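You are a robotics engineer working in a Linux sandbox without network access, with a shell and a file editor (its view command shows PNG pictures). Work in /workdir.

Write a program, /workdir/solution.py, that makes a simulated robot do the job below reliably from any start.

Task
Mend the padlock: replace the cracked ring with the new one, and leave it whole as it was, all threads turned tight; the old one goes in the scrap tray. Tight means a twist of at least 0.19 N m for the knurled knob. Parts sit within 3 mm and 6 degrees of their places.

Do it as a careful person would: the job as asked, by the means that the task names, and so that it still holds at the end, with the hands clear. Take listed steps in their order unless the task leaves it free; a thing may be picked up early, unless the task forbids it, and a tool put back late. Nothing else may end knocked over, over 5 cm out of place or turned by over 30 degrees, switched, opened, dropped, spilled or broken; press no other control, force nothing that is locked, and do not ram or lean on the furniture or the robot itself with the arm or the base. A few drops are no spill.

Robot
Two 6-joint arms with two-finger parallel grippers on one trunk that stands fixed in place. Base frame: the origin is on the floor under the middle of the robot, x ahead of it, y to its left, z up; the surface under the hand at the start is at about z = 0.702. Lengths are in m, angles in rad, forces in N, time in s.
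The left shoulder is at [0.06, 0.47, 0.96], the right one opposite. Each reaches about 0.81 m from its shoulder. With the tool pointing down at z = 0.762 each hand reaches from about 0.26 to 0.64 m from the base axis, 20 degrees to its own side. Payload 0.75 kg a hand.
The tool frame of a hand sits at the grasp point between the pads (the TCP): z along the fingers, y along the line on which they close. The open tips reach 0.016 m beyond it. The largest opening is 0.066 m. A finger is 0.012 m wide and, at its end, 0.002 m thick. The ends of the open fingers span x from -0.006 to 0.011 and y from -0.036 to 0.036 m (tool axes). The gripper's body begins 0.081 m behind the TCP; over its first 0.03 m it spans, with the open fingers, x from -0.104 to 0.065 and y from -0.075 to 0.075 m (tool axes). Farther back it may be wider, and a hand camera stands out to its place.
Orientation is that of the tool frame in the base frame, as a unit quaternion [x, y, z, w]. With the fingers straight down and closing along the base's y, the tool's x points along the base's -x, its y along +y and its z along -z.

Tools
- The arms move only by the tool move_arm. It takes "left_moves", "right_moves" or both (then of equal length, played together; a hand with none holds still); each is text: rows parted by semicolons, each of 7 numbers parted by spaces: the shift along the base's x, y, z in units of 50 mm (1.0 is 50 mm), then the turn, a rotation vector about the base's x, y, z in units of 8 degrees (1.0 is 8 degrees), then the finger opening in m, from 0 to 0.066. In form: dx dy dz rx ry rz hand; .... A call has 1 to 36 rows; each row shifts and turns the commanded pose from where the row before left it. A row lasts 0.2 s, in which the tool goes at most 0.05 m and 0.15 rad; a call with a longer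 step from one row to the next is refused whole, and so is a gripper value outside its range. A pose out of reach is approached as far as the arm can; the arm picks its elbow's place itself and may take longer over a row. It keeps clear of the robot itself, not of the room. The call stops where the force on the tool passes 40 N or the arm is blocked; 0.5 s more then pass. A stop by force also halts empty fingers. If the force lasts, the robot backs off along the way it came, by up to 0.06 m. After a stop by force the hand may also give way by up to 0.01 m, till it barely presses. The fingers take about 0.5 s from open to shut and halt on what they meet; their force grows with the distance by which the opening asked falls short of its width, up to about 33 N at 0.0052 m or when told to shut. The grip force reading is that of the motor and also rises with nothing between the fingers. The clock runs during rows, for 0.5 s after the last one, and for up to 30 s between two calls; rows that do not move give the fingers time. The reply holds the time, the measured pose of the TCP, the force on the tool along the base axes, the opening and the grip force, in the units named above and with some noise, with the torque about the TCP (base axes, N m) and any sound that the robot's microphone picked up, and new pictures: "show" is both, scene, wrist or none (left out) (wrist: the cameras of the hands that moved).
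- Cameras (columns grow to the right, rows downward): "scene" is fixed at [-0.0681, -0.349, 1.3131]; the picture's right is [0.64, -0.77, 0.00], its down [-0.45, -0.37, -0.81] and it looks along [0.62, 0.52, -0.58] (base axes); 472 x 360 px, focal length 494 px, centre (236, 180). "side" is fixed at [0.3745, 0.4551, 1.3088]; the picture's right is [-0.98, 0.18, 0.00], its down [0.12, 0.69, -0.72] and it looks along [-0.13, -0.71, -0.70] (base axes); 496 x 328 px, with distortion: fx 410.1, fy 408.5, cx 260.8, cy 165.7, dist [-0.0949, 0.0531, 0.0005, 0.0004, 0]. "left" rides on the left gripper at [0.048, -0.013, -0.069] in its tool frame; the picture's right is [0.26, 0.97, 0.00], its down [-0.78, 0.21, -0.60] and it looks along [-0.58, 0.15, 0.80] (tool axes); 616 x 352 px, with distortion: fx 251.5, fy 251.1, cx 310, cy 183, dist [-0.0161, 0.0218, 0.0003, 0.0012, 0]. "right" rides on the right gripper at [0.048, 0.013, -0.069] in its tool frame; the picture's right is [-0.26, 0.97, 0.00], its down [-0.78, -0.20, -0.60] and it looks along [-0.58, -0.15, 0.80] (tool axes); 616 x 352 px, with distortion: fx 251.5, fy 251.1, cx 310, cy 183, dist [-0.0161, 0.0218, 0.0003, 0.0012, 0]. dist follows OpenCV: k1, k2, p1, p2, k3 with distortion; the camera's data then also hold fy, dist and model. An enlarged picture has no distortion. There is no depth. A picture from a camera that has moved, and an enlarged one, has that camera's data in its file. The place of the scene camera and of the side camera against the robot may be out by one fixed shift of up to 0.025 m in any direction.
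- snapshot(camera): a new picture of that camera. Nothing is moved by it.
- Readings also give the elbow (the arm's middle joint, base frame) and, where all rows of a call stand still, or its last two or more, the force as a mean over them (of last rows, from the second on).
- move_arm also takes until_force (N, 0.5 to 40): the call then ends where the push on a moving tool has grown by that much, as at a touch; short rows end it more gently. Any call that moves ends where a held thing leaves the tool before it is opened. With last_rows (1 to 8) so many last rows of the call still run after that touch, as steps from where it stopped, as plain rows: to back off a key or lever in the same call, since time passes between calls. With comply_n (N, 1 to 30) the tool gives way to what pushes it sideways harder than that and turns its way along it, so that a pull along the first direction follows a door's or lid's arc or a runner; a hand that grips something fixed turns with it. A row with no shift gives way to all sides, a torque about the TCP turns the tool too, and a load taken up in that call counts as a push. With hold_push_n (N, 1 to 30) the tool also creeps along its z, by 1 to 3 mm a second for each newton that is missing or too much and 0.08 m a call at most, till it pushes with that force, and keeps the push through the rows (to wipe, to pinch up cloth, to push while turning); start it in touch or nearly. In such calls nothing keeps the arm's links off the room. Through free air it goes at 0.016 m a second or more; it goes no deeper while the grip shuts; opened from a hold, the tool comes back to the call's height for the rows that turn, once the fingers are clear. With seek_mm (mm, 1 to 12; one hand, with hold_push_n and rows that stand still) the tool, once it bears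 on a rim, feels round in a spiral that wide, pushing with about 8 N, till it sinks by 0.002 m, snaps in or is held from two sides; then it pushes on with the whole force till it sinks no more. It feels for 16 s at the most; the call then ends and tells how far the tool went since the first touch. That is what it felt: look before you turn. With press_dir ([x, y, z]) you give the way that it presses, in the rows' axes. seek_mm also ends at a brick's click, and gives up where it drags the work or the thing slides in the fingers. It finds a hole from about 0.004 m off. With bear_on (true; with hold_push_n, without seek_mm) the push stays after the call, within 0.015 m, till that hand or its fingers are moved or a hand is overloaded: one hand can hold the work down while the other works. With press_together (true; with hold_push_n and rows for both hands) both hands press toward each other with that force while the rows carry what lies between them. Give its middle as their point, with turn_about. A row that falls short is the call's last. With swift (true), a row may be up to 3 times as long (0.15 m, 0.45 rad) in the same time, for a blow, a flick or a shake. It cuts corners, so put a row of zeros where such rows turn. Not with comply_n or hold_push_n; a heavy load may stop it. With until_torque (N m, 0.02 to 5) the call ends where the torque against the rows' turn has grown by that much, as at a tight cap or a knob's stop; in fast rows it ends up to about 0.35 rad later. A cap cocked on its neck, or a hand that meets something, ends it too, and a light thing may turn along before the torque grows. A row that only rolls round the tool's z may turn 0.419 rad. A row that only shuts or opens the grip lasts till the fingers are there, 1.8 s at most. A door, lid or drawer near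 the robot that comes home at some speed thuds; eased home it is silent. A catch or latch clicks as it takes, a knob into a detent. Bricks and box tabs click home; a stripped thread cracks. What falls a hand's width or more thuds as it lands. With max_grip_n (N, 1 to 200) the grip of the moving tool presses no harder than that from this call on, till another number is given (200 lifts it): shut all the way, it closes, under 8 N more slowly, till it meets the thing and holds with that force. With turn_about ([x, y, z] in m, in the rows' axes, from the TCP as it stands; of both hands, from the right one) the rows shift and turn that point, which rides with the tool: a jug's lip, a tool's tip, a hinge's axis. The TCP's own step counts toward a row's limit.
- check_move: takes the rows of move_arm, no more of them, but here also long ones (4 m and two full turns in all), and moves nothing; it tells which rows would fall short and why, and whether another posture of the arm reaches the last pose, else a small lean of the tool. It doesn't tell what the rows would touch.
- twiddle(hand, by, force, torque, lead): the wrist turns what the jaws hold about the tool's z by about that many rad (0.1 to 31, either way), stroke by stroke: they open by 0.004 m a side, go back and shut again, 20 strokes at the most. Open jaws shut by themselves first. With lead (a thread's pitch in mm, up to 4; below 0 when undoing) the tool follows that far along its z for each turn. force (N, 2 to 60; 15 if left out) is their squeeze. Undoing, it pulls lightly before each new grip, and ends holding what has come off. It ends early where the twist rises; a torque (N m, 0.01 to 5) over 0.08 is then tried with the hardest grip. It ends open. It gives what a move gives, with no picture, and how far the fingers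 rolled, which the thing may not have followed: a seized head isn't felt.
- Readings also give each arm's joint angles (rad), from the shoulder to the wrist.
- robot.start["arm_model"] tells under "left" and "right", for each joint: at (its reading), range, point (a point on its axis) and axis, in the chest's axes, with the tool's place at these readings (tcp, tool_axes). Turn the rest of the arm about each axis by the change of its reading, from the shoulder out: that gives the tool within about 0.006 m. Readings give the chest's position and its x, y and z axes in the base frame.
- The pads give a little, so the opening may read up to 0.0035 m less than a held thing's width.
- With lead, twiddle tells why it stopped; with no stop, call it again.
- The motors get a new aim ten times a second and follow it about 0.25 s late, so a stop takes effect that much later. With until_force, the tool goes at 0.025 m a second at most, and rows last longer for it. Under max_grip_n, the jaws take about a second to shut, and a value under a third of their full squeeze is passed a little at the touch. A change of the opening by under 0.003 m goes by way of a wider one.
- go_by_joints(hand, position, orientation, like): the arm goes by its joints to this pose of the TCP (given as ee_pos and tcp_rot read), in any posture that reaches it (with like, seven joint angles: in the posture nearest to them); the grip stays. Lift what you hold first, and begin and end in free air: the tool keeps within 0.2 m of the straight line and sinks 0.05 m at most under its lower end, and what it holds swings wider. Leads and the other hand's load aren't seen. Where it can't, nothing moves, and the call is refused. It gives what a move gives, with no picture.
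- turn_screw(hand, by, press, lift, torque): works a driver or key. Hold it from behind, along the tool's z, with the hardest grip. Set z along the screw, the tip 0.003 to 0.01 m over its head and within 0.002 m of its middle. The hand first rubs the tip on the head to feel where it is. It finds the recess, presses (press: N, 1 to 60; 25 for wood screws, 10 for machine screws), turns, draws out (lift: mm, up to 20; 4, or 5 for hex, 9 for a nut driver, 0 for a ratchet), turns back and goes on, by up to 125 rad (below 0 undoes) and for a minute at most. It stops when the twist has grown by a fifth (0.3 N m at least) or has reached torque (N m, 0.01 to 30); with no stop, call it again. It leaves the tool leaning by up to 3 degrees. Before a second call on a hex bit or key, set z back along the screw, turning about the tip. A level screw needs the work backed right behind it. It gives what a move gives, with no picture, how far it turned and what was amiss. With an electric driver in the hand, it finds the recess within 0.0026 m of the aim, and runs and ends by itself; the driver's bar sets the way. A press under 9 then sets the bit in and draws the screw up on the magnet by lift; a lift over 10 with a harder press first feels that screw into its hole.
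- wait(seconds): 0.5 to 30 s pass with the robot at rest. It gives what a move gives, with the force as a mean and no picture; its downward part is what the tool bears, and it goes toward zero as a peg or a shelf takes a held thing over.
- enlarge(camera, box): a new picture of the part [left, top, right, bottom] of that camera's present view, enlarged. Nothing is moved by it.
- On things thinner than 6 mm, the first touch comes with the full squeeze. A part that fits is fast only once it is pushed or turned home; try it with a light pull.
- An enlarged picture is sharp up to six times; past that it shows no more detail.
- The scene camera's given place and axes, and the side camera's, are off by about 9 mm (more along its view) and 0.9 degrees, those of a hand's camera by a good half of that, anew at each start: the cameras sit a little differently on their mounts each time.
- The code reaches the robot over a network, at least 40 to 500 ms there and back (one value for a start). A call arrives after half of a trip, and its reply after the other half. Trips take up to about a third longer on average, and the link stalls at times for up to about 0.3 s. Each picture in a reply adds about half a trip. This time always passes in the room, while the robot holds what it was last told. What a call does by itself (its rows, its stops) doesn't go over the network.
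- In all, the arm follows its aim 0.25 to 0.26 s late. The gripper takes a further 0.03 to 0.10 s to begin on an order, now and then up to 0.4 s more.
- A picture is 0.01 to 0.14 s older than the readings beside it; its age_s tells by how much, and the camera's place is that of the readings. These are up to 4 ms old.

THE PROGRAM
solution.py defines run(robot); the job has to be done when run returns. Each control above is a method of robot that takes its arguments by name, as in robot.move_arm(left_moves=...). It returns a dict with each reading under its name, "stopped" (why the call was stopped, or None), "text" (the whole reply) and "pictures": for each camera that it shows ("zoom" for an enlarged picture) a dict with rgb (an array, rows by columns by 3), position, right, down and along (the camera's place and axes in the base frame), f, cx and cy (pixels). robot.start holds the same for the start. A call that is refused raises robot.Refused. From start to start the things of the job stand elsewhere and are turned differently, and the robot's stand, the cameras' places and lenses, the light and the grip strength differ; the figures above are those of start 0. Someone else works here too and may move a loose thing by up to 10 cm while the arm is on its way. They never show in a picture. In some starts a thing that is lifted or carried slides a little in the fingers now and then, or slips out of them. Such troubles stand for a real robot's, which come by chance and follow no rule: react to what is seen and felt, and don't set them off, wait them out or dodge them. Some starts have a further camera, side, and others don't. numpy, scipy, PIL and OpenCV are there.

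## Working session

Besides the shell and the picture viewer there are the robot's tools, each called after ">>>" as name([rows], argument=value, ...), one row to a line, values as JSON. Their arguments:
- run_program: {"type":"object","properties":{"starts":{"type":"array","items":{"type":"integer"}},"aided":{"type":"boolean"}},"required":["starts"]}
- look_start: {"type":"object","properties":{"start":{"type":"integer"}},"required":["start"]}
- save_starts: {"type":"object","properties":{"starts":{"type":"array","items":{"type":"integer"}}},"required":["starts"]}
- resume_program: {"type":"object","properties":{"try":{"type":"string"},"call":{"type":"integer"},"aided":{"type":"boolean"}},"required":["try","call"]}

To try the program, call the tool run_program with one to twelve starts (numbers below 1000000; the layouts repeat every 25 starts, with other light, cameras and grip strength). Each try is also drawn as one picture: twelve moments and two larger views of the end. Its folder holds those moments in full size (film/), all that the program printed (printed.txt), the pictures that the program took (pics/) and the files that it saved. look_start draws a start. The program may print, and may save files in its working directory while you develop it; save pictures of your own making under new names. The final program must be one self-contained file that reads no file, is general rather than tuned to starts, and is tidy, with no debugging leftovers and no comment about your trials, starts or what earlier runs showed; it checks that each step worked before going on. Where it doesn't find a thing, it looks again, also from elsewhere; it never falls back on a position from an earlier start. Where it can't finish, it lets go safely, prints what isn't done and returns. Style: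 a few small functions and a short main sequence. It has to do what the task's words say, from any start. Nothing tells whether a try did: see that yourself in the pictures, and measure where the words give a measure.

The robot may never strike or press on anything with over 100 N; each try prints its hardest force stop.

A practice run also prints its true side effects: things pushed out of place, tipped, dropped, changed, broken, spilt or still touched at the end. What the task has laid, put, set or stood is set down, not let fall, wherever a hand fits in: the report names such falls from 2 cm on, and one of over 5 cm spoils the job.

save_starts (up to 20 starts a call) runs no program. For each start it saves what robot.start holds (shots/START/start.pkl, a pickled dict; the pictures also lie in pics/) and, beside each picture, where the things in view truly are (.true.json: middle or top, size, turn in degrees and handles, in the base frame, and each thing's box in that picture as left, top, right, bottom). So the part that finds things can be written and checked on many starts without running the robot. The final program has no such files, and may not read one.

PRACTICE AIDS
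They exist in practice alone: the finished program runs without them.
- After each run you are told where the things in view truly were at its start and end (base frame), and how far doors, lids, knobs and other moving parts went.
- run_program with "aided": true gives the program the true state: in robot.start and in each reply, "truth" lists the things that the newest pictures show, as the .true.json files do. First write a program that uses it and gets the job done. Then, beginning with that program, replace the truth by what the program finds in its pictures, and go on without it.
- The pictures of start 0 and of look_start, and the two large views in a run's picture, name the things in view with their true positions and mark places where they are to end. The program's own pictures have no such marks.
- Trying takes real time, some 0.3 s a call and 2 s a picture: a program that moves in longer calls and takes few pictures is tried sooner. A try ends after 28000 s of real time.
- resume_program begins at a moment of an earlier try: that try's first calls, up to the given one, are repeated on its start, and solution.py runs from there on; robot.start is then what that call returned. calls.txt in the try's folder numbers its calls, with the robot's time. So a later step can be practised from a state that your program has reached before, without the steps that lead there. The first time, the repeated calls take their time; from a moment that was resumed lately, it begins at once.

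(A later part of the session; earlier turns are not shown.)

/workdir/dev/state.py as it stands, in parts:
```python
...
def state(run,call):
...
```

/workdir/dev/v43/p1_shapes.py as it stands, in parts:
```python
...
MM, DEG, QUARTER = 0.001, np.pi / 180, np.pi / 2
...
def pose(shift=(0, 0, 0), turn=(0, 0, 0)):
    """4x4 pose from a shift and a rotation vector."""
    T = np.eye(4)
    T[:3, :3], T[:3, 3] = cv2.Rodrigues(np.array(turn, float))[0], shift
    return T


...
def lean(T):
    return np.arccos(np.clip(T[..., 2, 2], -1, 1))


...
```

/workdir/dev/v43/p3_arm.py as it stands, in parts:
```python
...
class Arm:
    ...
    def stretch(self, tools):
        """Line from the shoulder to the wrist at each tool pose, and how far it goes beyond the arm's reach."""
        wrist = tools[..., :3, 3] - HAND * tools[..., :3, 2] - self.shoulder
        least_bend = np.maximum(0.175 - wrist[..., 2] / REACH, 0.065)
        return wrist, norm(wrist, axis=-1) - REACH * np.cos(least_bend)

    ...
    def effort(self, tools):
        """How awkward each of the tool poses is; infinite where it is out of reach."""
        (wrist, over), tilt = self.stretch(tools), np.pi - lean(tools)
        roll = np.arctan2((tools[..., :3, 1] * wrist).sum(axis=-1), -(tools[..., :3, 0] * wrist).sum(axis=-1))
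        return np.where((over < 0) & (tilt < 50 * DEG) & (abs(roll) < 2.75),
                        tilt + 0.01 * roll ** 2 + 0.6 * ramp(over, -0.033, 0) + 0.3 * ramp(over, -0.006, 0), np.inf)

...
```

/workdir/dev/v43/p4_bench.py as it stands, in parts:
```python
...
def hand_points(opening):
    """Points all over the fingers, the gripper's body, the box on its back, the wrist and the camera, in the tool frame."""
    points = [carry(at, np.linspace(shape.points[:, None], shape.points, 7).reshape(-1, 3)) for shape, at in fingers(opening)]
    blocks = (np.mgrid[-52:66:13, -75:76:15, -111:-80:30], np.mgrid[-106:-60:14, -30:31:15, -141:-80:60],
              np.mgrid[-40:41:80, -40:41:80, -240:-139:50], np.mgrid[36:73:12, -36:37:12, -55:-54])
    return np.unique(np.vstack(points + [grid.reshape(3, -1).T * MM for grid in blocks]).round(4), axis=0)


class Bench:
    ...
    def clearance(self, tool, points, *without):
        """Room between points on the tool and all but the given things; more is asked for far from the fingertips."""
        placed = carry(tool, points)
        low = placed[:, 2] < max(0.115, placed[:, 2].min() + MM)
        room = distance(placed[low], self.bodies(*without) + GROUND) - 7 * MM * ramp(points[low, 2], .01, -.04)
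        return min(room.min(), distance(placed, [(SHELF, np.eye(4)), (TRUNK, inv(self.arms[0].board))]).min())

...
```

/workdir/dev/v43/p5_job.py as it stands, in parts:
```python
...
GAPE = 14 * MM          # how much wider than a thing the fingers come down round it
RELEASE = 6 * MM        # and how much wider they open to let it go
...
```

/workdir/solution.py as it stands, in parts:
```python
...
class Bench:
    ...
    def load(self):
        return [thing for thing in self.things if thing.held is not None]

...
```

>>> run_program(starts=[225,226,231,233,236,242,243,245,246,247,248,238])

```text
start 225: the program ran to its end; ended at 804 s after 470 calls; force stops 0; side effects: none; picture: runs/043_start225/film.png
truly, at the start (base frame, m): letter ring middle [0.425, -0.05, 0.73], turned -90.0 degrees; letter ring middle [0.425, -0.05, 0.742], turned -90.0 degrees; letter ring middle [0.425, -0.05, 0.754], turned -90.0 degrees; new ring middle [0.365, -0.038, 0.718], turned 169.0 degrees; end plate middle [0.444, -0.05, 0.777], turned -90.0 degrees; knurled knob middle [0.425, -0.05, 0.792], turned -90.0 degrees; cracked ring middle [0.425, -0.05, 0.766], turned -90.0 degrees; scrap top [0.408, 0.053, 0.716], turned -151.0 degrees; scrap tray middle [0.408, 0.053, 0.723], turned -151.0 degrees; padlock frame middle [0.444, -0.05, 0.751], turned -90.0 degrees; mending board middle [0.425, -0.05, 0.711], turned -90.0 degrees; large screwdriver middle [0.791, -0.185, 0.955], turned 96.0 degrees; striped rag middle [0.82, 0.07, 0.956], its own corners [[0.787, 0.252, 0.942], [0.748, -0.056, 0.942], [0.916, -0.043, 0.942], [0.934, 0.144, 0.942]], 60% lying open; steel tray middle [0.61, 0.425, 0.716], turned -88.0 degrees
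truly, at the end (base frame, m): letter ring middle [0.423, -0.051, 0.73], turned -92.0 degrees; letter ring middle [0.423, -0.051, 0.742], turned -92.0 degrees; letter ring middle [0.423, -0.051, 0.754], turned -92.0 degrees; new ring middle [0.423, -0.051, 0.766], turned -92.0 degrees; end plate middle [0.442, -0.051, 0.777], turned -93.0 degrees; knurled knob middle [0.423, -0.051, 0.792], turned -132.0 degrees; cracked ring middle [0.405, 0.05, 0.722], turned 61.0 degrees; scrap top [0.406, 0.051, 0.716], turned -152.0 degrees; spanner middle [0.34, 0.65, 0.706], turned -10.0 degrees; steel tray middle [0.61, 0.425, 0.716], turned -88.0 degrees
Trouble: the knob is not where it should be
The padlock is mended.

start 226: the program ran to its end; ended at 620 s after 440 calls; force stops 0; side effects: none; picture: runs/043_start226/film.png
truly, at the start (base frame, m): letter ring middle [0.425, 0.0, 0.73], turned -90.0 degrees; letter ring middle [0.425, 0.0, 0.742], turned -90.0 degrees; letter ring middle [0.425, 0.0, 0.754], turned -90.0 degrees; new ring middle [0.36, -0.062, 0.718], turned 83.0 degrees; end plate middle [0.444, 0.0, 0.777], turned -90.0 degrees; knurled knob middle [0.425, 0.0, 0.792], turned -90.0 degrees; cracked ring middle [0.425, 0.0, 0.766], turned -90.0 degrees; scrap top [0.32, 0.063, 0.713], turned 97.0 degrees; scrap tray middle [0.318, 0.063, 0.72], turned 97.0 degrees; padlock frame middle [0.444, 0.0, 0.751], turned -90.0 degrees; mending board middle [0.425, 0.0, 0.711], turned -90.0 degrees; large screwdriver middle [0.791, -0.135, 0.955], turned 96.0 degrees; striped rag middle [0.82, 0.12, 0.956], its own corners [[0.787, 0.302, 0.942], [0.748, -0.006, 0.942], [0.916, 0.007, 0.942], [0.934, 0.194, 0.942]], 60%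 lying open
truly, at the end (base frame, m): letter ring middle [0.425, 0.0, 0.73], turned -91.0 degrees; letter ring middle [0.425, 0.0, 0.742], turned -91.0 degrees; letter ring middle [0.425, 0.001, 0.754], turned -91.0 degrees; new ring middle [0.425, 0.001, 0.766], turned -91.0 degrees; end plate middle [0.443, 0.0, 0.777], turned -93.0 degrees; knurled knob middle [0.425, 0.001, 0.792], turned 122.0 degrees; cracked ring middle [0.318, 0.062, 0.719], turned -88.0 degrees; scrap top [0.318, 0.063, 0.713], turned 96.0 degrees; steel tray middle [0.61, 0.475, 0.716], turned -88.0 degrees
The padlock is mended.

start 231: the program ran to its end; ended at 645 s after 403 calls; force stops 0; side effects: none; picture: runs/043_start231/film.png
truly, at the start (base frame, m): letter ring middle [0.525, 0.1, 0.73], turned -90.0 degrees; letter ring middle [0.525, 0.1, 0.742], turned -90.0 degrees; letter ring middle [0.525, 0.1, 0.754], turned -90.0 degrees; new ring middle [0.427, 0.326, 0.708], turned -7.0 degrees; end plate middle [0.544, 0.1, 0.777], turned -90.0 degrees; knurled knob middle [0.525, 0.1, 0.792], turned -90.0 degrees; cracked ring middle [0.525, 0.1, 0.766], turned -90.0 degrees; scrap top [0.47, 0.18, 0.716], turned 90.0 degrees; scrap tray middle [0.47, 0.18, 0.723], turned 90.0 degrees; padlock frame middle [0.544, 0.1, 0.751], turned -90.0 degrees; mending board middle [0.525, 0.1, 0.711], turned -90.0 degrees
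truly, at the end (base frame, m): letter ring middle [0.521, 0.103, 0.73], turned -91.0 degrees; letter ring middle [0.521, 0.103, 0.742], turned -92.0 degrees; letter ring middle [0.521, 0.103, 0.754], turned -92.0 degrees; new ring middle [0.521, 0.103, 0.766], turned -93.0 degrees; end plate middle [0.54, 0.101, 0.777], turned -92.0 degrees; knurled knob middle [0.521, 0.103, 0.792], turned -103.0 degrees; cracked ring middle [0.468, 0.182, 0.722], turned -87.0 degrees; scrap top [0.467, 0.183, 0.716], turned 90.0 degrees; scrap tray middle [0.467, 0.183, 0.723], turned 90.0 degrees
The padlock is mended.

start 233: the program ran to its end; ended at 685 s after 500 calls; force stops 0; side effects: none; picture: runs/043_start233/film.png
truly, at the start (base frame, m): letter ring middle [0.475, -0.05, 0.73], turned -90.0 degrees; letter ring middle [0.475, -0.05, 0.742], turned -90.0 degrees; letter ring middle [0.475, -0.05, 0.754], turned -90.0 degrees; new ring middle [0.409, 0.083, 0.718], turned 92.0 degrees; end plate middle [0.494, -0.05, 0.777], turned -90.0 degrees; knurled knob middle [0.475, -0.05, 0.792], turned -90.0 degrees; cracked ring middle [0.475, -0.05, 0.766], turned -90.0 degrees; scrap top [0.496, -0.147, 0.716], turned -54.0 degrees; padlock frame middle [0.494, -0.05, 0.751], turned -90.0 degrees; mending board middle [0.475, -0.05, 0.711], turned -90.0 degrees; scrap tray middle [0.496, -0.147, 0.723], turned -54.0 degrees
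truly, at the end (base frame, m): letter ring middle [0.47, -0.053, 0.73], turned -92.0 degrees; letter ring middle [0.47, -0.053, 0.742], turned -92.0 degrees; letter ring middle [0.47, -0.053, 0.754], turned -92.0 degrees; new ring middle [0.47, -0.053, 0.766], turned -92.0 degrees; end plate middle [0.489, -0.053, 0.777], turned -92.0 degrees; knurled knob middle [0.47, -0.053, 0.792], turned 94.0 degrees; cracked ring middle [0.494, -0.148, 0.722], turned -44.0 degrees; scrap top [0.492, -0.15, 0.716], turned -53.0 degrees; spanner middle [0.39, 0.65, 0.706], turned -10.0 degrees
Trouble: the fingers did not meet the end plate squarely
The padlock is mended.

start 236: the program ran to its end; ended at 940 s after 466 calls; force stops 0; side effects: none; picture: runs/043_start236/film.png
truly, at the start (base frame, m): letter ring middle [0.475, 0.05, 0.73], turned -90.0 degrees; letter ring middle [0.475, 0.05, 0.742], turned -90.0 degrees; letter ring middle [0.475, 0.05, 0.754], turned -90.0 degrees; new ring middle [0.574, 0.009, 0.713], turned 26.0 degrees; end plate middle [0.494, 0.05, 0.777], turned -90.0 degrees; knurled knob middle [0.475, 0.05, 0.792], turned -90.0 degrees; cracked ring middle [0.475, 0.05, 0.766], turned -90.0 degrees; scrap top [0.466, 0.183, 0.716], turned -167.0 degrees; scrap tray middle [0.466, 0.183, 0.723], turned -167.0 degrees; padlock frame middle [0.494, 0.05, 0.751], turned -90.0 degrees; mending board middle [0.475, 0.05, 0.711], turned -90.0 degrees; thin screwdriver middle [0.827, 0.12, 0.949], turned 70.0 degrees
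truly, at the end (base frame, m): letter ring middle [0.474, 0.05, 0.73], turned -89.0 degrees; letter ring middle [0.474, 0.05, 0.742], turned -89.0 degrees; letter ring middle [0.474, 0.05, 0.754], turned -89.0 degrees; new ring middle [0.671, -0.07, 0.708], turned 73.0 degrees; end plate middle [0.425, -0.021, 0.716], turned -120.0 degrees; knurled knob middle [0.486, 0.118, 0.723], turned -46.0 degrees; cracked ring middle [0.468, 0.183, 0.722], turned 34.0 degrees; scrap top [0.466, 0.183, 0.716], turned -167.0 degrees; scrap tray middle [0.466, 0.183, 0.723], turned -167.0 degrees
Trouble: the new ring cannot be reached
Trouble: the new ring cannot be reached
Trouble: the new ring cannot be reached
Trouble: the new ring cannot be reached
Trouble: the new ring cannot be reached
Trouble: the new ring cannot be reached
Trouble: the new ring cannot be reached
Trouble: the new ring cannot be reached
Trouble: the fingers did not meet the new ring squarely
Trouble: the new ring is not where it should be
Trouble: the new ring cannot be reached
Trouble: the new ring cannot be reached
Trouble: the new ring cannot be reached
Not done: fit the new ring, put the end plate back, screw the knob tight, see that the cracked ring is still in the tray

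start 242: the program ran to its end; ended at 674 s after 399 calls; force stops 0; side effects: none; picture: runs/043_start242/film.png
truly, at the start (base frame, m): letter ring middle [0.425, 0.1, 0.73], turned -90.0 degrees; letter ring middle [0.425, 0.1, 0.742], turned -90.0 degrees; letter ring middle [0.425, 0.1, 0.754], turned -90.0 degrees; new ring middle [0.473, 0.257, 0.718], turned -142.0 degrees; end plate middle [0.444, 0.1, 0.777], turned -90.0 degrees; knurled knob middle [0.425, 0.1, 0.792], turned -90.0 degrees; cracked ring middle [0.425, 0.1, 0.766], turned -90.0 degrees; scrap top [0.324, 0.106, 0.714], turned -39.0 degrees; scrap tray middle [0.323, 0.106, 0.721], turned -39.0 degrees; padlock frame middle [0.444, 0.1, 0.751], turned -90.0 degrees; mending board middle [0.425, 0.1, 0.711], turned -90.0 degrees; steel tray middle [0.61, 0.575, 0.716], turned -88.0 degrees; striped rag middle [0.82, 0.22, 0.956], its own corners [[0.787, 0.402, 0.942], [0.748, 0.094, 0.942], [0.916, 0.107, 0.942], [0.934, 0.294, 0.942]], 60% lying open; cable lock middle [0.864, 0.374, 0.951], turned -98.0 degrees
truly, at the end (base frame, m): letter ring middle [0.424, 0.101, 0.73], turned -92.0 degrees; letter ring middle [0.424, 0.101, 0.742], turned -92.0 degrees; letter ring middle [0.424, 0.1, 0.754], turned -92.0 degrees; new ring middle [0.424, 0.1, 0.766], turned -92.0 degrees; end plate middle [0.443, 0.1, 0.777], turned -91.0 degrees; knurled knob middle [0.425, 0.101, 0.792], turned -150.0 degrees; cracked ring middle [0.323, 0.104, 0.72], turned -146.0 degrees; scrap top [0.324, 0.102, 0.714], turned -39.0 degrees
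Trouble: stopped in row 7 (left hand): the held thing left the tool; the commanded pose is now the measured one
The padlock is mended.

start 243: the program ran to its end; ended at 784 s after 479 calls; force stops 0; side effects: none; picture: runs/043_start243/film.png
truly, at the start (base frame, m): letter ring middle [0.475, -0.05, 0.73], turned -90.0 degrees; letter ring middle [0.475, -0.05, 0.742], turned -90.0 degrees; letter ring middle [0.475, -0.05, 0.754], turned -90.0 degrees; new ring middle [0.487, 0.074, 0.718], turned 23.0 degrees; end plate middle [0.494, -0.05, 0.777], turned -90.0 degrees; knurled knob middle [0.475, -0.05, 0.792], turned -90.0 degrees; cracked ring middle [0.475, -0.05, 0.766], turned -90.0 degrees; scrap top [0.475, -0.165, 0.716], turned -90.0 degrees; scrap tray middle [0.475, -0.165, 0.723], turned -90.0 degrees; padlock frame middle [0.494, -0.05, 0.751], turned -90.0 degrees; mending board middle [0.475, -0.05, 0.711], turned -90.0 degrees
truly, at the end (base frame, m): letter ring middle [0.471, -0.053, 0.73], turned -91.0 degrees; letter ring middle [0.471, -0.053, 0.742], turned -91.0 degrees; letter ring middle [0.471, -0.053, 0.754], turned -91.0 degrees; new ring middle [0.471, -0.053, 0.766], turned -91.0 degrees; end plate middle [0.49, -0.054, 0.777], turned -92.0 degrees; knurled knob middle [0.471, -0.053, 0.792], turned 112.0 degrees; cracked ring middle [0.473, -0.166, 0.722], turned -92.0 degrees; scrap top [0.471, -0.168, 0.716], turned -90.0 degrees; spanner middle [0.39, 0.65, 0.706], turned -10.0 degrees; scrap tray middle [0.471, -0.168, 0.723], turned -90.0 degrees
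The padlock is mended.

start 245: the program ran to its end; ended at 1005 s after 536 calls; force stops 0; side effects: none; picture: runs/043_start245/film.png
truly, at the start (base frame, m): letter ring middle [0.475, 0.05, 0.73], turned -90.0 degrees; letter ring middle [0.475, 0.05, 0.742], turned -90.0 degrees; letter ring middle [0.475, 0.05, 0.754], turned -90.0 degrees; new ring middle [0.482, 0.226, 0.715], turned -139.0 degrees; end plate middle [0.494, 0.05, 0.777], turned -90.0 degrees; knurled knob middle [0.475, 0.05, 0.792], turned -90.0 degrees; cracked ring middle [0.475, 0.05, 0.766], turned -90.0 degrees; scrap top [0.475, -0.065, 0.716], turned -90.0 degrees; scrap tray middle [0.475, -0.065, 0.723], turned -90.0 degrees; padlock frame middle [0.494, 0.05, 0.751], turned -90.0 degrees; mending board middle [0.475, 0.05, 0.711], turned -90.0 degrees
truly, at the end (base frame, m): letter ring middle [0.471, 0.052, 0.73], turned -92.0 degrees; letter ring middle [0.472, 0.052, 0.742], turned -92.0 degrees; letter ring middle [0.472, 0.052, 0.754], turned -92.0 degrees; new ring middle [0.472, 0.052, 0.766], turned -92.0 degrees; end plate middle [0.49, 0.052, 0.777], turned -93.0 degrees; knurled knob middle [0.472, 0.053, 0.792], turned -139.0 degrees; cracked ring middle [0.473, -0.062, 0.722], turned -47.0 degrees; scrap top [0.472, -0.063, 0.716], turned -90.0 degrees
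Trouble: the fingers did not meet the knob squarely
Trouble: the end plate does not go over the spindle
Trouble: stopped in row 25 (left hand): the held thing left the tool; the commanded pose is now the measured one
Trouble: the fingers did not meet the knob squarely
The padlock is mended.

start 246: the program ran to its end; ended at 714 s after 450 calls; force stops 0; side effects: none; picture: runs/043_start246/film.png
truly, at the start (base frame, m): letter ring middle [0.475, 0.05, 0.73], turned -90.0 degrees; letter ring middle [0.475, 0.05, 0.742], turned -90.0 degrees; letter ring middle [0.475, 0.05, 0.754], turned -90.0 degrees; new ring middle [0.383, 0.112, 0.715], turned -57.0 degrees; end plate middle [0.494, 0.05, 0.777], turned -90.0 degrees; knurled knob middle [0.475, 0.05, 0.792], turned -90.0 degrees; cracked ring middle [0.475, 0.05, 0.766], turned -90.0 degrees; scrap top [0.475, -0.065, 0.716], turned -90.0 degrees; scrap tray middle [0.475, -0.065, 0.723], turned -90.0 degrees; padlock frame middle [0.494, 0.05, 0.751], turned -90.0 degrees; mending board middle [0.475, 0.05, 0.711], turned -90.0 degrees
truly, at the end (base frame, m): letter ring middle [0.473, 0.052, 0.73], turned -91.0 degrees; letter ring middle [0.473, 0.052, 0.742], turned -91.0 degrees; letter ring middle [0.473, 0.052, 0.754], turned -91.0 degrees; new ring middle [0.474, 0.052, 0.766], turned -91.0 degrees; end plate middle [0.492, 0.051, 0.777], turned -92.0 degrees; knurled knob middle [0.473, 0.052, 0.792], turned -147.0 degrees; cracked ring middle [0.472, -0.062, 0.722], turned -88.0 degrees; scrap top [0.474, -0.064, 0.716], turned -90.0 degrees
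Trouble: the knob is not where it should be
The padlock is mended.

start 247: the program ran to its end; ended at 732 s after 468 calls; force stops 0; side effects: none; picture: runs/043_start247/film.png
truly, at the start (base frame, m): letter ring middle [0.425, 0.0, 0.73], turned -90.0 degrees; letter ring middle [0.425, 0.0, 0.742], turned -90.0 degrees; letter ring middle [0.425, 0.0, 0.754], turned -90.0 degrees; new ring middle [0.473, 0.112, 0.718], turned -63.0 degrees; end plate middle [0.444, 0.0, 0.777], turned -90.0 degrees; knurled knob middle [0.425, 0.0, 0.792], turned -90.0 degrees; cracked ring middle [0.425, 0.0, 0.766], turned -90.0 degrees; scrap top [0.324, 0.024, 0.714], turned -62.0 degrees; padlock frame middle [0.444, 0.0, 0.751], turned -90.0 degrees; scrap tray middle [0.323, 0.024, 0.721], turned -62.0 degrees; mending board middle [0.425, 0.0, 0.711], turned -90.0 degrees
truly, at the end (base frame, m): letter ring middle [0.42, -0.004, 0.73], turned -92.0 degrees; letter ring middle [0.42, -0.004, 0.742], turned -92.0 degrees; letter ring middle [0.42, -0.004, 0.754], turned -92.0 degrees; new ring middle [0.42, -0.004, 0.766], turned -92.0 degrees; end plate middle [0.44, -0.005, 0.777], turned -93.0 degrees; knurled knob middle [0.42, -0.004, 0.792], turned 97.0 degrees; cracked ring middle [0.318, 0.022, 0.72], turned -108.0 degrees; scrap top [0.319, 0.022, 0.714], turned -64.0 degrees; spanner middle [0.34, 0.7, 0.706], turned -10.0 degrees; steel tray middle [0.61, 0.475, 0.716], turned -88.0 degrees
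Trouble: stopped in row 1 (right hand): the held thing left the tool; the commanded pose is now the measured one
The padlock is mended.

start 248: the program ran to its end; ended at 696 s after 496 calls; force stops 0; side effects: none; picture: runs/043_start248/film.png
truly, at the start (base frame, m): letter ring middle [0.425, 0.0, 0.73], turned -90.0 degrees; letter ring middle [0.425, 0.0, 0.742], turned -90.0 degrees; letter ring middle [0.425, 0.0, 0.754], turned -90.0 degrees; new ring middle [0.523, 0.05, 0.713], turned -119.0 degrees; end plate middle [0.444, 0.0, 0.777], turned -90.0 degrees; knurled knob middle [0.425, 0.0, 0.792], turned -90.0 degrees; cracked ring middle [0.425, 0.0, 0.766], turned -90.0 degrees; scrap top [0.365, 0.133, 0.716], turned -2.0 degrees; padlock frame middle [0.444, 0.0, 0.751], turned -90.0 degrees; mending board middle [0.425, 0.0, 0.711], turned -90.0 degrees; scrap tray middle [0.365, 0.133, 0.723], turned -2.0 degrees; large screwdriver middle [0.791, -0.135, 0.955], turned 96.0 degrees; striped rag middle [0.82, 0.12, 0.956], its own corners [[0.787, 0.302, 0.942], [0.748, -0.006, 0.942], [0.916, 0.007, 0.942], [0.934, 0.194, 0.942]], 60% lying open
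truly, at the end (base frame, m): letter ring middle [0.419, -0.004, 0.73], turned -93.0 degrees; letter ring middle [0.419, -0.004, 0.742], turned -93.0 degrees; letter ring middle [0.419, -0.004, 0.754], turned -93.0 degrees; new ring middle [0.42, -0.004, 0.766], turned -91.0 degrees; end plate middle [0.438, -0.005, 0.777], turned -93.0 degrees; knurled knob middle [0.419, -0.004, 0.792], turned 39.0 degrees; cracked ring middle [0.361, 0.129, 0.722], turned -86.0 degrees; scrap top [0.363, 0.131, 0.716], turned -3.0 degrees; scrap tray middle [0.363, 0.131, 0.723], turned -3.0 degrees; steel tray middle [0.61, 0.475, 0.716], turned -88.0 degrees
The padlock is mended.

start 238: the program ran to its end; ended at 596 s after 407 calls; force stops 0; side effects: none; picture: runs/043_start238/film.png
truly, at the start (base frame, m): letter ring middle [0.425, 0.05, 0.73], turned -90.0 degrees; letter ring middle [0.425, 0.05, 0.742], turned -90.0 degrees; letter ring middle [0.425, 0.05, 0.754], turned -90.0 degrees; new ring middle [0.434, 0.215, 0.718], turned 127.0 degrees; end plate middle [0.444, 0.05, 0.777], turned -90.0 degrees; knurled knob middle [0.425, 0.05, 0.792], turned -90.0 degrees; cracked ring middle [0.425, 0.05, 0.766], turned -90.0 degrees; scrap top [0.425, -0.065, 0.716], turned -90.0 degrees; padlock frame middle [0.444, 0.05, 0.751], turned -90.0 degrees; scrap tray middle [0.425, -0.065, 0.723], turned -90.0 degrees; mending board middle [0.425, 0.05, 0.711], turned -90.0 degrees
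truly, at the end (base frame, m): letter ring middle [0.423, 0.051, 0.73], turned -92.0 degrees; letter ring middle [0.423, 0.051, 0.742], turned -92.0 degrees; letter ring middle [0.424, 0.052, 0.754], turned -92.0 degrees; new ring middle [0.424, 0.052, 0.766], turned -92.0 degrees; end plate middle [0.442, 0.05, 0.777], turned -92.0 degrees; knurled knob middle [0.423, 0.052, 0.792], turned -133.0 degrees; cracked ring middle [0.425, -0.061, 0.722], turned -80.0 degrees; scrap top [0.424, -0.065, 0.716], turned -90.0 degrees
The padlock is mended.
```

```bash
cd /workdir && export OMP_NUM_THREADS=1 OPENBLAS_NUM_THREADS=1; cat l.sh; W=170 ./l.sh 043.236 | grep -v -E "follow|settle|learn|frame" | awk '/fit_on/{f=1} f' | head -120
```

```text
#!/bin/bash
python3 /workdir/dev/log.py "$@" | grep -v '# follow\|# learn\|frame T\|# lower ' | sed 's/move_arm //; s/  */ /g' | cut -c1-${W:-190}
204 # STEP step=fit_on thing=new ring
204 # seated miss=[-99.6 40.9 52.3][ -20.8 -13.1 -113.1]
204 # TROUBLE why=the new ring cannot be reached
204 # STEP step=fit_on thing=new ring
222 # inspect thing=new ring share=0.9163 T=[100.1 -40.7 1.4] yaw -49.1 tilt 19.6
222 # letters score=0.7057 next=0.4473 flip=0 turn=164 seen=1.07
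222 # seated miss=[-100.8 40.7 52.6][ -19.9 -12.3 -114.8]
222 # TROUBLE why=the new ring cannot be reached
222 # STEP step=fit_on thing=new ring
240 # inspect thing=new ring share=0.917 T=[ 99.6 -40.8 2. ] yaw -91.3 tilt 21.4
240 # letters score=0.8409 next=0.5152 flip=0 turn=-154 seen=1.045
240 # seated miss=[-100.7 41.1 52. ][ -21.5 -13.5 -112.6]
240 # TROUBLE why=the new ring cannot be reached
240 # STEP step=fit_on thing=new ring
258 # inspect thing=new ring share=0.9165 T=[ 99.6 -40.9 2.1] yaw 177.1 tilt 21.3
258 # letters score=0.8025 next=0.4865 flip=0 turn=-63 seen=1.084
258 # seated miss=[-100.5 40.4 51.9][ -21.3 -13.6 -112.5]
258 # TROUBLE why=the new ring cannot be reached
258 # STEP step=fit_on thing=new ring
277 # inspect thing=new ring share=0.9148 T=[100.1 -40.8 1.5] yaw 177.8 tilt 19.8
277 # letters score=0.8113 next=0.5023 flip=0 turn=-63 seen=1.023
277 # seated miss=[-100.7 41.1 52.5][ -19.8 -12.7 -113.5]
277 # TROUBLE why=the new ring cannot be reached
277 # STEP step=fit_on thing=new ring
295 # inspect thing=new ring share=0.9185 T=[ 99.6 -40.8 2. ] yaw -92.0 tilt 158.7
295 # letters score=0.8117 next=0.469 flip=1 turn=154 seen=1.073
295 # seated miss=[-100.2 41. 52. ][ -21.3 -13.6 -112.5]
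295 # TROUBLE why=the new ring cannot be reached
295 # STEP step=fit_on thing=new ring
313 # inspect thing=new ring share=0.9152 T=[ 99.6 -40.8 2.2] yaw -1.3 tilt 21.3
313 # letters score=0.7938 next=0.502 flip=0 turn=116 seen=1.051
313 # seated miss=[-100.6 41. 51.8][ -21.3 -13.4 -112.8]
313 # TROUBLE why=the new ring cannot be reached
313 # STEP step=fit_on thing=new ring
332 # inspect thing=new ring share=0.9173 T=[100.2 -40.5 1.6] yaw -48.5 tilt 19.7
332 # letters score=0.6957 next=0.4341 flip=0 turn=163 seen=1.056
332 # seated miss=[-100.9 40.6 52.4][ -19.9 -12.5 -114.5]
332 # TROUBLE why=the new ring cannot be reached
332 # STEP step=fit_on thing=new ring
354 # calibrated seen=[np.True_, np.True_, np.True_]
363 # inspect thing=new ring share=0.9145 T=[100. -41. 1.5] yaw -49.1 tilt 19.7
363 # letters score=0.6708 next=0.4654 flip=0 turn=161 seen=1.015
363 # seated miss=[-100.9 41.3 52.5][ -19.4 -12.8 -112.2]
367 # inspect thing=new ring step=[ 0.1 -1.6 0.3][-0. 0.4 -1.2] share=0.9134 T=[100.1 -42.6 1.8] yaw 111.2 tilt 20.1
367 # letters score=0.9327 next=0.5349 flip=0 turn=3 seen=0.3914
367 # pick T=[100.1 -42.6 1.8] yaw 114.0 tilt 20.1 tool=[ 95. -48.8 16.9] yaw -158.3 tilt 140.9
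370 # closed miss=[-1.1 0.4 0.3][ 0.1 -0. -0.1] opening=0
370 # TROUBLE why=the fingers did not meet the new ring squarely
370 # STEP step=fit_on thing=new ring
374 # seated miss=[-101. 42.9 52.2][ -20.4 -12.4 -113.9]
378 # inspect thing=new ring step=[ 0.3 -0.5 0. ][-0. -0.1 7.4] share=0.1525 T=[100.4 -43.1 1.8] yaw 121.5 tilt 19.9
378 # TROUBLE why=the new ring is not where it should be
378 # STEP step=fit_on thing=new ring
400 # inspect thing=new ring share=0.197 T=[ 91.8 -73.6 7.7] yaw 93.0 tilt 90.0
409 # match thing=blue score=0.7671 T=[ 190.8 -117.7 4. ] yaw 0.0 tilt 0.0
426 # inspect thing=new ring share=0.9231 T=[ 196.8 -120.1 -4. ] yaw -136.3 tilt 0.0
426 # letters score=0.4229 next=0.3637 flip=1 turn=120 seen=0.9427
426 # seated miss=[-197.3 120.1 58. ][ 0. 0. 136.8]
426 # TROUBLE why=the new ring cannot be reached
426 # STEP step=fit_on thing=new ring
442 # inspect thing=new ring share=0.9333 T=[ 196.3 -120.1 -4. ] yaw 99.9 tilt 180.0
442 # letters score=0.7927 next=0.6826 flip=0 turn=117 seen=0.9938
442 # seated miss=[-196.9 120.1 58. ][-115.2 -138.3 0. ]
442 # TROUBLE why=the new ring cannot be reached
442 # STEP step=fit_on thing=new ring
458 # inspect thing=new ring share=0.93 T=[ 196.6 -120.2 -4. ] yaw 136.4 tilt 180.0
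458 # letters score=0.8019 next=0.6849 flip=0 turn=153 seen=0.977
458 # seated miss=[-197.2 120.2 58. ][ -66.1 -167.4 0. ]
458 # TROUBLE why=the new ring cannot be reached
458 # STEP step=withdraw thing=
```

View /workdir/runs/043_start236/film.png

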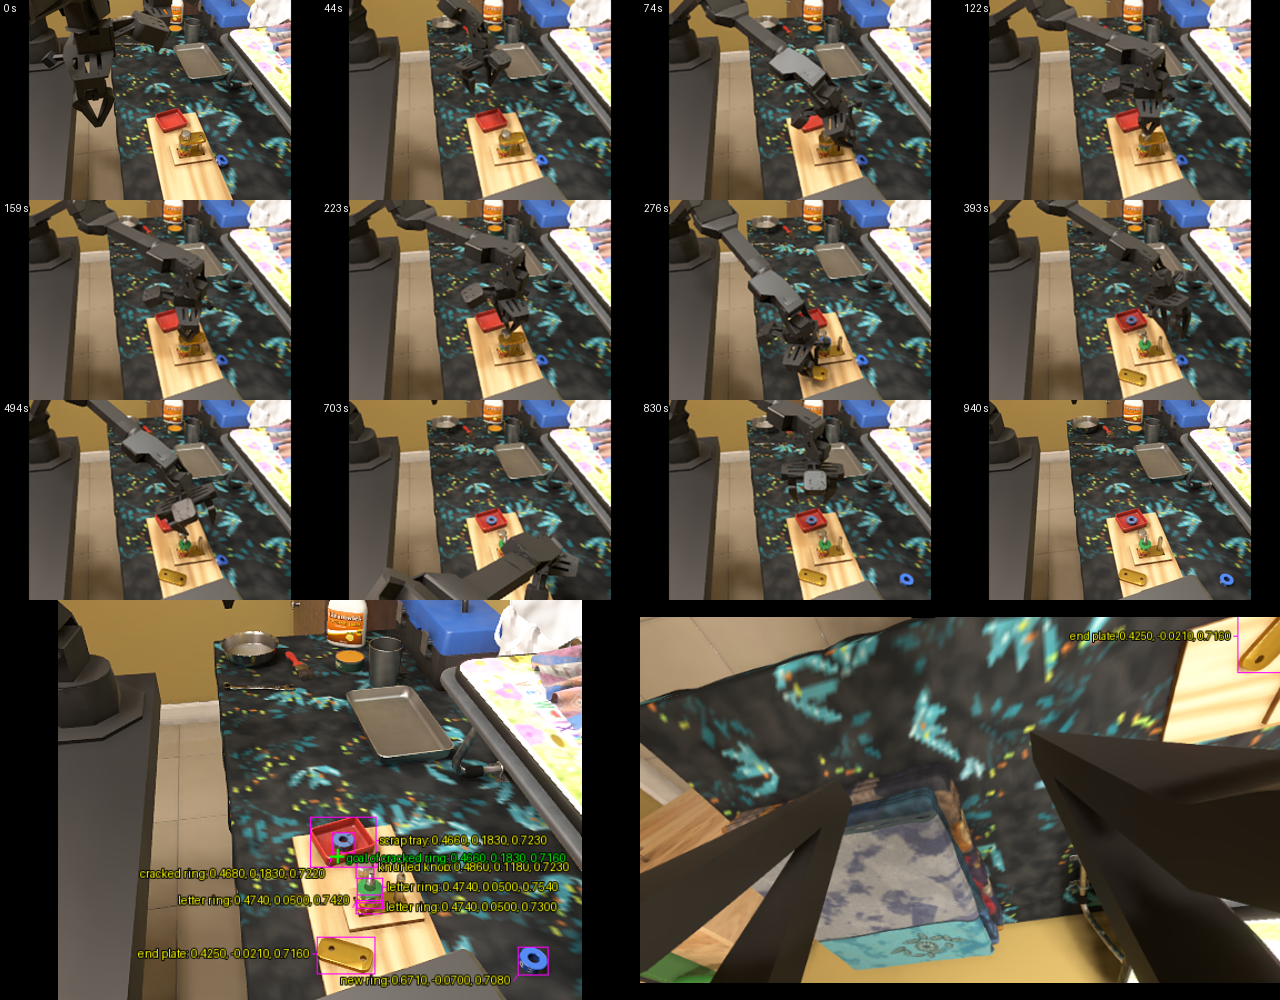

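```bash
cd /workdir && export OMP_NUM_THREADS=1 OPENBLAS_NUM_THREADS=1; for d in runs/*_start*; do s=${d##*start}; s=${s%%_*}; if [ $((s % 25)) = 11 ]; then echo $d; fi; done; cat dev/state.py
```

```text
runs/006_start11
runs/019_start11
runs/022_start11
runs/023_start11
runs/025_start11
runs/026_start11
runs/027_start111
runs/029_start136
runs/035_start161
runs/036_start186
runs/041_start211
runs/043_start236
from off import *
import pickle
SH=[BOARD,POCKET,TRAY,RING,PLATE,KNOB]+TRAY_WALLS+[TRAY_FLOOR]+FRAME+FINGERS+KNUCKLES
def state(run,call):
    L=pickle.load(open('/workdir/runs/%s/log.pkl'%run,'rb'));c=0
    for n,k,r in L[1:]:
        if n not in('note','dots','dots0'): c+=1
        if n=='dots0' and c==call and 'step' in k: S=k
    b=Bench(Fake(L[0][2]));b.__dict__.update(S['bench']);b.arm=[a for a in b.arms if a.name==S['arm']][0]
    b.arms.sort(key=lambda a:a.name!=S['arms'][0]['name'])
    for o,d in zip(b.arms+b.things,S['arms']+S['things']): o.__dict__.update({k:v for k,v in d.items() if k!='limits'})
    return b
```

```bash
cd /workdir && export OMP_NUM_THREADS=1 OPENBLAS_NUM_THREADS=1; for r in 027.111 029.136 035.161 036.186 041.211; do echo == $r; W=170 ./l.sh $r | grep -v -E "follow|settle|learn|frame" | awk '/fit_on/{f=1} f' | grep -E "pick|closed|TROUBLE|held|calib|set down" | head -5; done; W=200 ./l.sh 043.236 363 374 -m
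```

```text
== 027.111
200 # calibrated seen=[np.True_, np.True_, np.True_]
203 # pick T=[ 98.2 -42.3 2.8] yaw 113.8 tilt 20.4 tool=[ 93.1 -48.2 18.1] yaw -158.0 tilt 141.7
207 # closed miss=[ 0.5 -0.6 0.8][-0. -0.3 -0. ] opening=0.0334
210 # held step=[-3.8 0. 7. ][-39.6 43.7 -78.2]
211 # set down T=[-60. 10. 8.5] yaw 130.1 tilt 9.0 tool=[-70.1 -0.2 22.4] yaw -135.0 tilt 135.0
== 029.136
176 # calibrated seen=[np.True_, np.True_, np.True_]
179 # pick T=[ 99.2 -42.1 3.4] yaw 113.5 tilt 20.5 tool=[ 94.8 -49.1 18.4] yaw -154.3 tilt 140.0
184 # closed miss=[ 0.3 -0.9 0.4][-0.1 -0.2 0. ] opening=0.0329
187 # held step=[-2.1 -0.4 6.7][-37.8 44.2 -71.8]
188 # set down T=[-60. 10. 8.5] yaw 123.6 tilt 9.1 tool=[-69.4 1.1 23.4] yaw -135.0 tilt 135.0
== 035.161
187 # calibrated seen=[np.True_, np.True_, np.True_]
190 # pick T=[ 98.7 -40.5 3.4] yaw 113.2 tilt 20.4 tool=[ 94.2 -47.5 18.4] yaw -154.7 tilt 139.9
193 # closed miss=[-0.7 -0.5 1.1][ 0.2 0.4 -0.6] opening=0.0326
196 # held step=[-1.3 -1.1 5.4][-36.2 45.7 -69.1]
197 # set down T=[-60. 10. 8.6] yaw 120.6 tilt 9.5 tool=[-68.9 2.6 23.2] yaw -135.0 tilt 135.0
== 036.186
188 # TROUBLE why=the new ring cannot be reached
206 # TROUBLE why=the new ring cannot be reached
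224 # TROUBLE why=the new ring cannot be reached
242 # TROUBLE why=the new ring cannot be reached
260 # calibrated seen=[np.True_, np.True_, np.True_]
== 041.211
258 # calibrated seen=[np.True_, np.True_, np.True_]
262 # pick T=[ 98.8 -42.2 3.4] yaw 113.3 tilt 20.0 tool=[ 94.3 -49.2 18.3] yaw -154.3 tilt 139.9
267 # closed miss=[-1.4 0. -0.7][-0. 0.2 -0.2] opening=0.0328
270 # held step=[-2.9 -1. 6.6][-36.3 46.3 -68.1]
275 # TROUBLE why=DROPPED new ring at [ 36. -35. 104.]
363 # inspect thing=new ring share=0.9145 T=[100. -41. 1.5] yaw -49.1 tilt 19.7
363 # letters score=0.6708 next=0.4654 flip=0 turn=161 seen=1.015
363 # seated miss=[-100.9 41.3 52.5][ -19.4 -12.8 -112.2]
364 go_by_joints 723.1 r [0.5588, -0.0272, 0.8231] F [0.5, 0.3, 0.3] M [0.01, 0.08, 0.0] g 0.066 0.0 j3 0.90 j6 2.64 
365 729.1 r [0.5727, -0.0019, 0.7731] F [-1.7, -1.0, 1.5] M [0.02, 0.03, -0.03] g 0.049 0.1 j3 0.88 j6 0.39 
367 # inspect thing=new ring step=[ 0.1 -1.6 0.3][-0. 0.4 -1.2] share=0.9134 T=[100.1 -42.6 1.8] yaw 111.2 tilt 20.1
367 # letters score=0.9327 next=0.5349 flip=0 turn=3 seen=0.3914
367 # pick T=[100.1 -42.6 1.8] yaw 114.0 tilt 20.1 tool=[ 95. -48.8 16.9] yaw -158.3 tilt 140.9
367 # settle miss=[ -3.5 -4.5 -25.4][0.7 0.5 1.4]
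368 731.8 r [0.5683, -0.0058, 0.749] F [0.3, 1.1, 0.4] M [0.01, 0.03, -0.01] g 0.049 0.2 j3 0.92 j6 0.32 
368 # settle miss=[ 1. -0.7 -0. ][ 0.2 0.1 -0. ]
368 # settle miss=[ 1. -0.7 -16.1][ 0.2 0.1 -0. ]
369 733.0 r [0.569, -0.0076, 0.7317] F [-3.3, -2.3, 1.3] M [-0.02, 0.05, -0.02] g 0.049 0.1 j3 0.89 j6 0.31 
369 # settle miss=[0.3 1.1 0. ][ 0.6 -0.3 -0.1]
370 734.2 r [0.5705, -0.007, 0.7327] F [-2.69, -1.7, 1.09] M [0.05, 0.03, -0.03] g 0.0 25.5 j3 0.89 j6 0.30 
370 # closed miss=[-1.1 0.4 0.3][ 0.1 -0. -0.1] opening=0
370 # TROUBLE why=the fingers did not meet the new ring squarely
370 # STEP step=fit_on thing=new ring
371 735.6 r [0.5708, -0.0058, 0.7333] F [-0.02, 0.09, 0.53] M [-0.03, 0.05, -0.01] g 0.006 0.2 j3 0.89 j6 0.29 
372 736.6 r [0.5687, -0.0075, 0.7485] F [1.8, 1.1, -1.8] M [0.01, -0.03, -0.06] g 0.006 0.0 j3 0.89 j6 0.30 
373 737.7 r [0.5672, -0.0086, 0.7643] F [0.8, 0.8, -2.1] M [0.02, -0.01, -0.02] g 0.006 0.0 j3 0.89 j6 0.32 
374 go_by_joints 738.5 r [0.5679, -0.0074, 0.7656] F [1.8, 0.8, -0.6] M [0.03, 0.0, -0.02] g 0.006 0.1 j3 0.89 j6 0.32 
374 # seated miss=[-101. 42.9 52.2][ -20.4 -12.4 -113.9]
```

```bash
cd /workdir/dev && export OMP_NUM_THREADS=1 OPENBLAS_NUM_THREADS=1; cat off.py | head -30; cat > t11.py <<'E'
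from state import *
np.set_printoptions(precision=1,suppress=True,linewidth=170)
b=state('043_start236',204)
t=b.new
for arm in b.arms:
    print(arm.name,arm.shoulder*1000)
    tools=t.pose@t.grasps
    w,over=arm.stretch(tools);tilt=np.pi-lean(tools)
    ok=np.flatnonzero((over<0.004)&(tilt<75*DEG))
    rows=[]
    for k in ok:
        c=[b.clearance(tools[k],hand_points(t.shape.size[1]+g),t)*1000 for g in (GAPE,RELEASE)]
        rows.append((max(c),*c,over[k]*1000,tilt[k]/DEG,180-lean(t.grasps[k])/DEG,np.isfinite(arm.effort(tools[k])),*(tools[k][:3,0]*10),*(tools[k][:3,1]*10)))
    rows.sort(reverse=True)
    print(np.array(rows[:25]))
E
python3 t11.py
```

```text
# offline helpers: load the program's parts with dev hooks
import sys,json;sys.path.insert(0,'/workdir/dev')
from util import *
DOTS=[];NOTES=[]
def NOTE(n,**k): NOTES.append((n,k))
def DEBUG(pic,pixels,good): DOTS.append((pic,pixels,good))
for f in sorted(glob.glob('/workdir/dev/p[0-9]_*.py')): exec(compile(open(f).read(),f,'exec'))
def draw(pic,dots=None,s=1):
    im=cv2.resize(pic.rgb[...,::-1].astype(np.uint8),None,fx=s,fy=s)
    for p,px,good in (dots if dots is not None else [d for d in DOTS if d[0] is pic][-1:]):
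        for u,g in zip(px,good): cv2.circle(im,tuple((((u+.5)*s-.5)*8).round().astype(int)),6,(0,255,0) if g else (0,0,255),-1,cv2.LINE_AA,3)
    return im
class Fake:
    def __init__(s,start): s.start=start
def truth(L,name,upto=None):
    for n,k,r in L[:upto][::-1]:
        for t in r.get('truth') or []:
            if t['name']==name: return t
def shot_truth(s):
    return {t['name']:t for f in sorted(glob.glob(f'/workdir/shots/{s}/pics/*.true.json')) for t in json.load(open(f))['things']}
def yaw(T): return np.degrees(np.arctan2(T[1,0],T[0,0]))
def fmt(T): return '%s yaw %.1f tilt %.1f'%(np.round(T[:3,3]*1000,1),yaw(T),np.degrees(lean(T)))
class Halt(BaseException): pass
class Replay:
    """plays a log back to the program; raises Halt after call `upto`"""
    Refused=RuntimeError
    def __init__(s,L,upto=None):
        s.start=L[0][2];s.calls=[e for e in L[1:] if e[0] not in('note','dots')];s.c=0;s.upto=upto or len(s.calls)
    def __getattr__(s,n):
        def g(**k):
left [-417.1  421.3  249.3]
[[ -9.1  -9.1  -9.1  -4.1  34.3  50.    0.    7.7  -3.7   5.3  -5.3  -8.2   2. ]
 [-10.5 -10.5 -10.5  -2.1  32.8  50.    0.    8.   -3.1   5.2  -4.5  -8.8   1.7]
 [-11.  -11.  -11.    2.4  31.5  50.    0.    8.3  -2.5   5.1  -3.6  -9.2   1.3]
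 [-11.3 -11.3 -11.3  -3.6  36.   50.    0.    7.3  -4.2   5.4  -6.1  -7.6   2.3]
 [-11.8 -11.8 -11.8  -0.8  44.4  55.    1.   -6.2   4.6  -6.4   7.4   6.1  -2.8]
 [-11.8 -11.8 -11.8 -14.   39.   55.    0.    7.3  -3.3   6.   -5.3  -8.2   2. ]
 [-13.  -13.  -13.  -11.8  37.6  55.    0.    7.6  -2.8   5.9  -4.5  -8.8   1.7]
 [-13.3 -13.3 -13.3 -14.7  47.1  60.    1.   -6.3   3.7  -6.9   6.8   6.9  -2.6]
 [-13.3 -13.3 -13.3   2.1  32.8  50.    0.   -8.    3.1  -5.2   4.5   8.8  -1.7]
 [-13.4 -13.4 -13.4  -0.5  37.9  50.    0.    6.8  -4.7   5.6  -6.8  -6.9   2.6]
 [-13.5 -13.5 -13.5   3.6  37.9  50.    0.   -6.8   4.7  -5.6   6.8   6.9  -2.6]
 [-13.5 -13.5 -13.5 -18.2  45.4  60.    1.   -6.6   3.3  -6.7   6.1   7.6  -2.3]
 [-13.6 -13.6 -13.6  -7.   36.4  55.    1.    7.9  -2.2   5.8  -3.6  -9.2   1.3]
 [-13.6 -13.6 -13.6   0.4  35.4  55.    0.    8.   -1.7   5.7  -2.7  -9.6   1. ]
 [-13.8 -13.8 -13.8 -21.5  43.8  60.    0.    6.9  -2.9   6.6  -5.3  -8.2   2. ]
 [-14.5 -14.5 -14.5  -3.7  36.4  55.    1.   -7.9   2.2  -5.8   3.6   9.2  -1.3]
 [-14.9 -14.9 -14.9   3.5  35.4  55.    0.   -8.    1.7  -5.7   2.7   9.6  -1. ]
 [-15.1 -15.1 -15.1  -8.4  37.6  55.    1.   -7.6   2.8  -5.9   4.5   8.8  -1.7]
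 [-15.3 -15.3 -15.3   0.2  34.3  50.    0.   -7.7   3.7  -5.3   5.3   8.2  -2. ]
 [-15.8 -15.8 -15.8  -6.7  42.5  55.    1.   -6.6   4.2  -6.3   6.8   6.9  -2.6]
 [-15.9 -15.9 -15.9  -3.9  44.4  55.    1.    6.2  -4.6   6.4  -7.4  -6.1   2.8]
 [-16.  -16.  -16.   -6.2  40.3  60.    1.    7.6  -1.4   6.4  -2.7  -9.6   1. ]
 [-16.2 -16.2 -16.2 -10.   42.5  55.    0.    6.6  -4.2   6.3  -6.8  -6.9   2.6]
 [-16.2 -16.2 -16.2 -10.5  39.   55.    1.   -7.3   3.3  -6.    5.3   8.2  -2. ]
 [-16.5 -16.5 -16.5  -8.2  49.   60.    1.   -5.9   4.   -7.    7.4   6.1  -2.8]]
right [-409.2 -531.3  248. ]
[[  2.9   1.9   2.9   2.5  38.5  55.    0.   -7.5  -3.   -5.9  -4.9   8.5   1.9]
 [  1.1   1.1   0.7   3.5  37.1  55.    0.    7.7   2.4   5.8   4.   -9.   -1.5]
 [  0.6   0.2   0.6  -0.9  38.5  55.    0.    7.5   3.    5.9   4.9  -8.5  -1.9]
 [  0.3   0.3   0.3   0.9  40.   55.    0.   -7.2  -3.5  -6.1  -5.7   7.9   2.2]
 [ -2.3  -2.3  -2.3  -1.1  42.   60.    1.   -7.3  -2.1  -6.5  -4.    9.    1.5]
 [ -3.1  -3.1  -3.1   1.9  41.8  55.    0.   -6.8  -3.9  -6.2  -6.4   7.3   2.5]
 [ -3.3  -3.3  -3.3  -2.5  40.   55.    0.    7.2   3.5   6.1   5.7  -7.9  -2.2]
 [ -5.2  -5.2  -5.2  -5.6  43.3  60.    1.   -7.1  -2.6  -6.6  -4.9   8.5   1.9]
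 [ -7.6  -7.6  -7.6  -1.4  41.8  55.    0.    6.8   3.9   6.2   6.4  -7.3  -2.5]
 [ -8.2  -8.2  -8.2   2.4  43.7  55.    0.    6.4   4.3   6.3   7.1  -6.5  -2.7]
 [ -8.3  -8.3  -8.3  -7.3  44.8  60.    1.   -6.8  -3.   -6.7  -5.7   7.9   2.2]
 [ -8.5  -8.5  -8.5   1.1  45.8  65.    0.   -6.9  -1.4  -7.1  -3.1   9.4   1.2]
 [ -9.4  -9.4  -9.4  -3.6  42.   60.    1.    7.3   2.1   6.5   4.   -9.   -1.5]
 [ -9.8  -9.8  -9.8   3.8  40.9  60.    0.    7.5   1.6   6.4   3.1  -9.4  -1.2]
 [-11.1 -11.1 -11.1  -6.5  46.8  65.    1.   -6.8  -1.8  -7.1  -4.    9.    1.5]
 [-11.7 -11.7 -11.7  -6.1  46.5  60.    1.   -6.5  -3.4  -6.8  -6.4   7.3   2.5]
 [-12.2 -12.2 -12.2  -8.2  43.3  60.    0.    7.1   2.6   6.6   4.9  -8.5  -1.9]
 [-13.9 -13.9 -13.9 -11.3  48.1  65.    1.   -6.6  -2.2  -7.2  -4.9   8.5   1.9]
 [-15.2 -15.2 -15.2  -2.1  48.3  60.    1.   -6.1  -3.8  -7.   -7.1   6.5   2.7]
 [-16.  -16.  -16.   -9.9  44.8  60.    0.    6.8   3.    6.7   5.7  -7.9  -2.2]
 [-17.  -17.  -17.  -13.1  49.6  65.    1.   -6.4  -2.5  -7.3  -5.7   7.9   2.2]
 [-17.4 -17.4 -17.4  -1.4  50.7  70.    0.   -6.3  -1.1  -7.6  -3.1   9.4   1.2]
 [-18.6 -18.6 -18.6  -0.3  45.8  65.    1.    6.9   1.4   7.1   3.1  -9.4  -1.2]
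 [-18.8 -18.8 -18.8  -8.7  46.5  60.    0.    6.5   3.4   6.8   6.4  -7.3  -2.5]
 [-19.9 -19.9 -19.9  -9.4  51.7  70.    0.   -6.2  -1.4  -7.7  -4.    9.    1.5]]
```

```bash
cd /workdir && export OMP_NUM_THREADS=1 OPENBLAS_NUM_THREADS=1; python3 - <<'E'
import pickle
L=pickle.load(open('/workdir/runs/043_start236/log.pkl','rb'))
calls=[e for e in L[1:] if e[0] not in('note','dots','dots0')]
mv=[calls[i-1][1] for i in (368,369,370)]
print(calls[369][2]['text'][:900]); print(list(L[0][2]['pictures']))
cams={n:{k:(v if k!='rgb' else v.shape) for k,v in p.items()} for n,p in L[0][2]['pictures'].items() if n in('scene','side')}
import numpy as np
boxes={}
for n,p in cams.items():
    d=np.array([.574,.009,.713])-p['position'];u=p['cx']+p['f']*(d@p['right'])/(d@p['along']);v=p['cy']+p['f']*(d@p['down'])/(d@p['along'])
    H,W=p['rgb'][:2];boxes[n]=[int(u-W/12),int(v-H/12),int(u+W/12),int(v+H/12)]
open('solution.py','w').write('''
MV=%r
BOXES=%r
def run(robot):
    for k in MV:
        r=robot.move_arm(**k);print(r['right_ee_pos'],r['right_opening'])
        robot.snapshot(camera='right')
        for n,b in BOXES.items(): robot.enlarge(camera=n,box=b)
'''%(mv,boxes))
print(boxes)
E
```

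```text
time: 734.2
left_ee_pos: [0.3293, 0.4223, 1.0475]
left_tcp_rot: [0.031, 0.999, 0.005, 0.006]
left_force: [-0.1, -0.1, -0.7]
left_mean force: [0.35, -0.12, -0.06]
left_wrist_torque: [-0.01, -0.01, 0.02]
left_opening: 0.066
left_grip_force: 0.1
left_joint angles: [0.185, -0.288, 0.0, 1.916, -0.012, 1.503, 0.124]
left_elbow: [0.0331, 0.4749, 1.2652]
right_ee_pos: [0.5705, -0.007, 0.7327]
right_tcp_rot: [-0.184, 0.926, 0.176, 0.279]
right_force: [-2.0, -1.8, 1.1]
right_mean force: [-2.69, -1.7, 1.09]
right_wrist_torque: [0.05, 0.03, -0.03]
right_opening: 0.0
right_grip_force: 25.5
right_joint angles: [0.731, 1.155, 0.0, 0.892, 0.047, 0.424, 0.302]
right_elbow: [0.2821, -0.2712, 1.0269]
right joints allow a turn about the tool's z of: [2.793, -3.316]
chest position: [0.0, -0.0, 0.96]
chest axes: [[1.0, 0.0, 0.0], [0.0, 1.0, 0.0], [0.0, 0.0, 1.0]]
['scene', 'right', 'left', 'side']
{'scene': [312, 262, 390, 322], 'side': [121, 200, 204, 255]}
```

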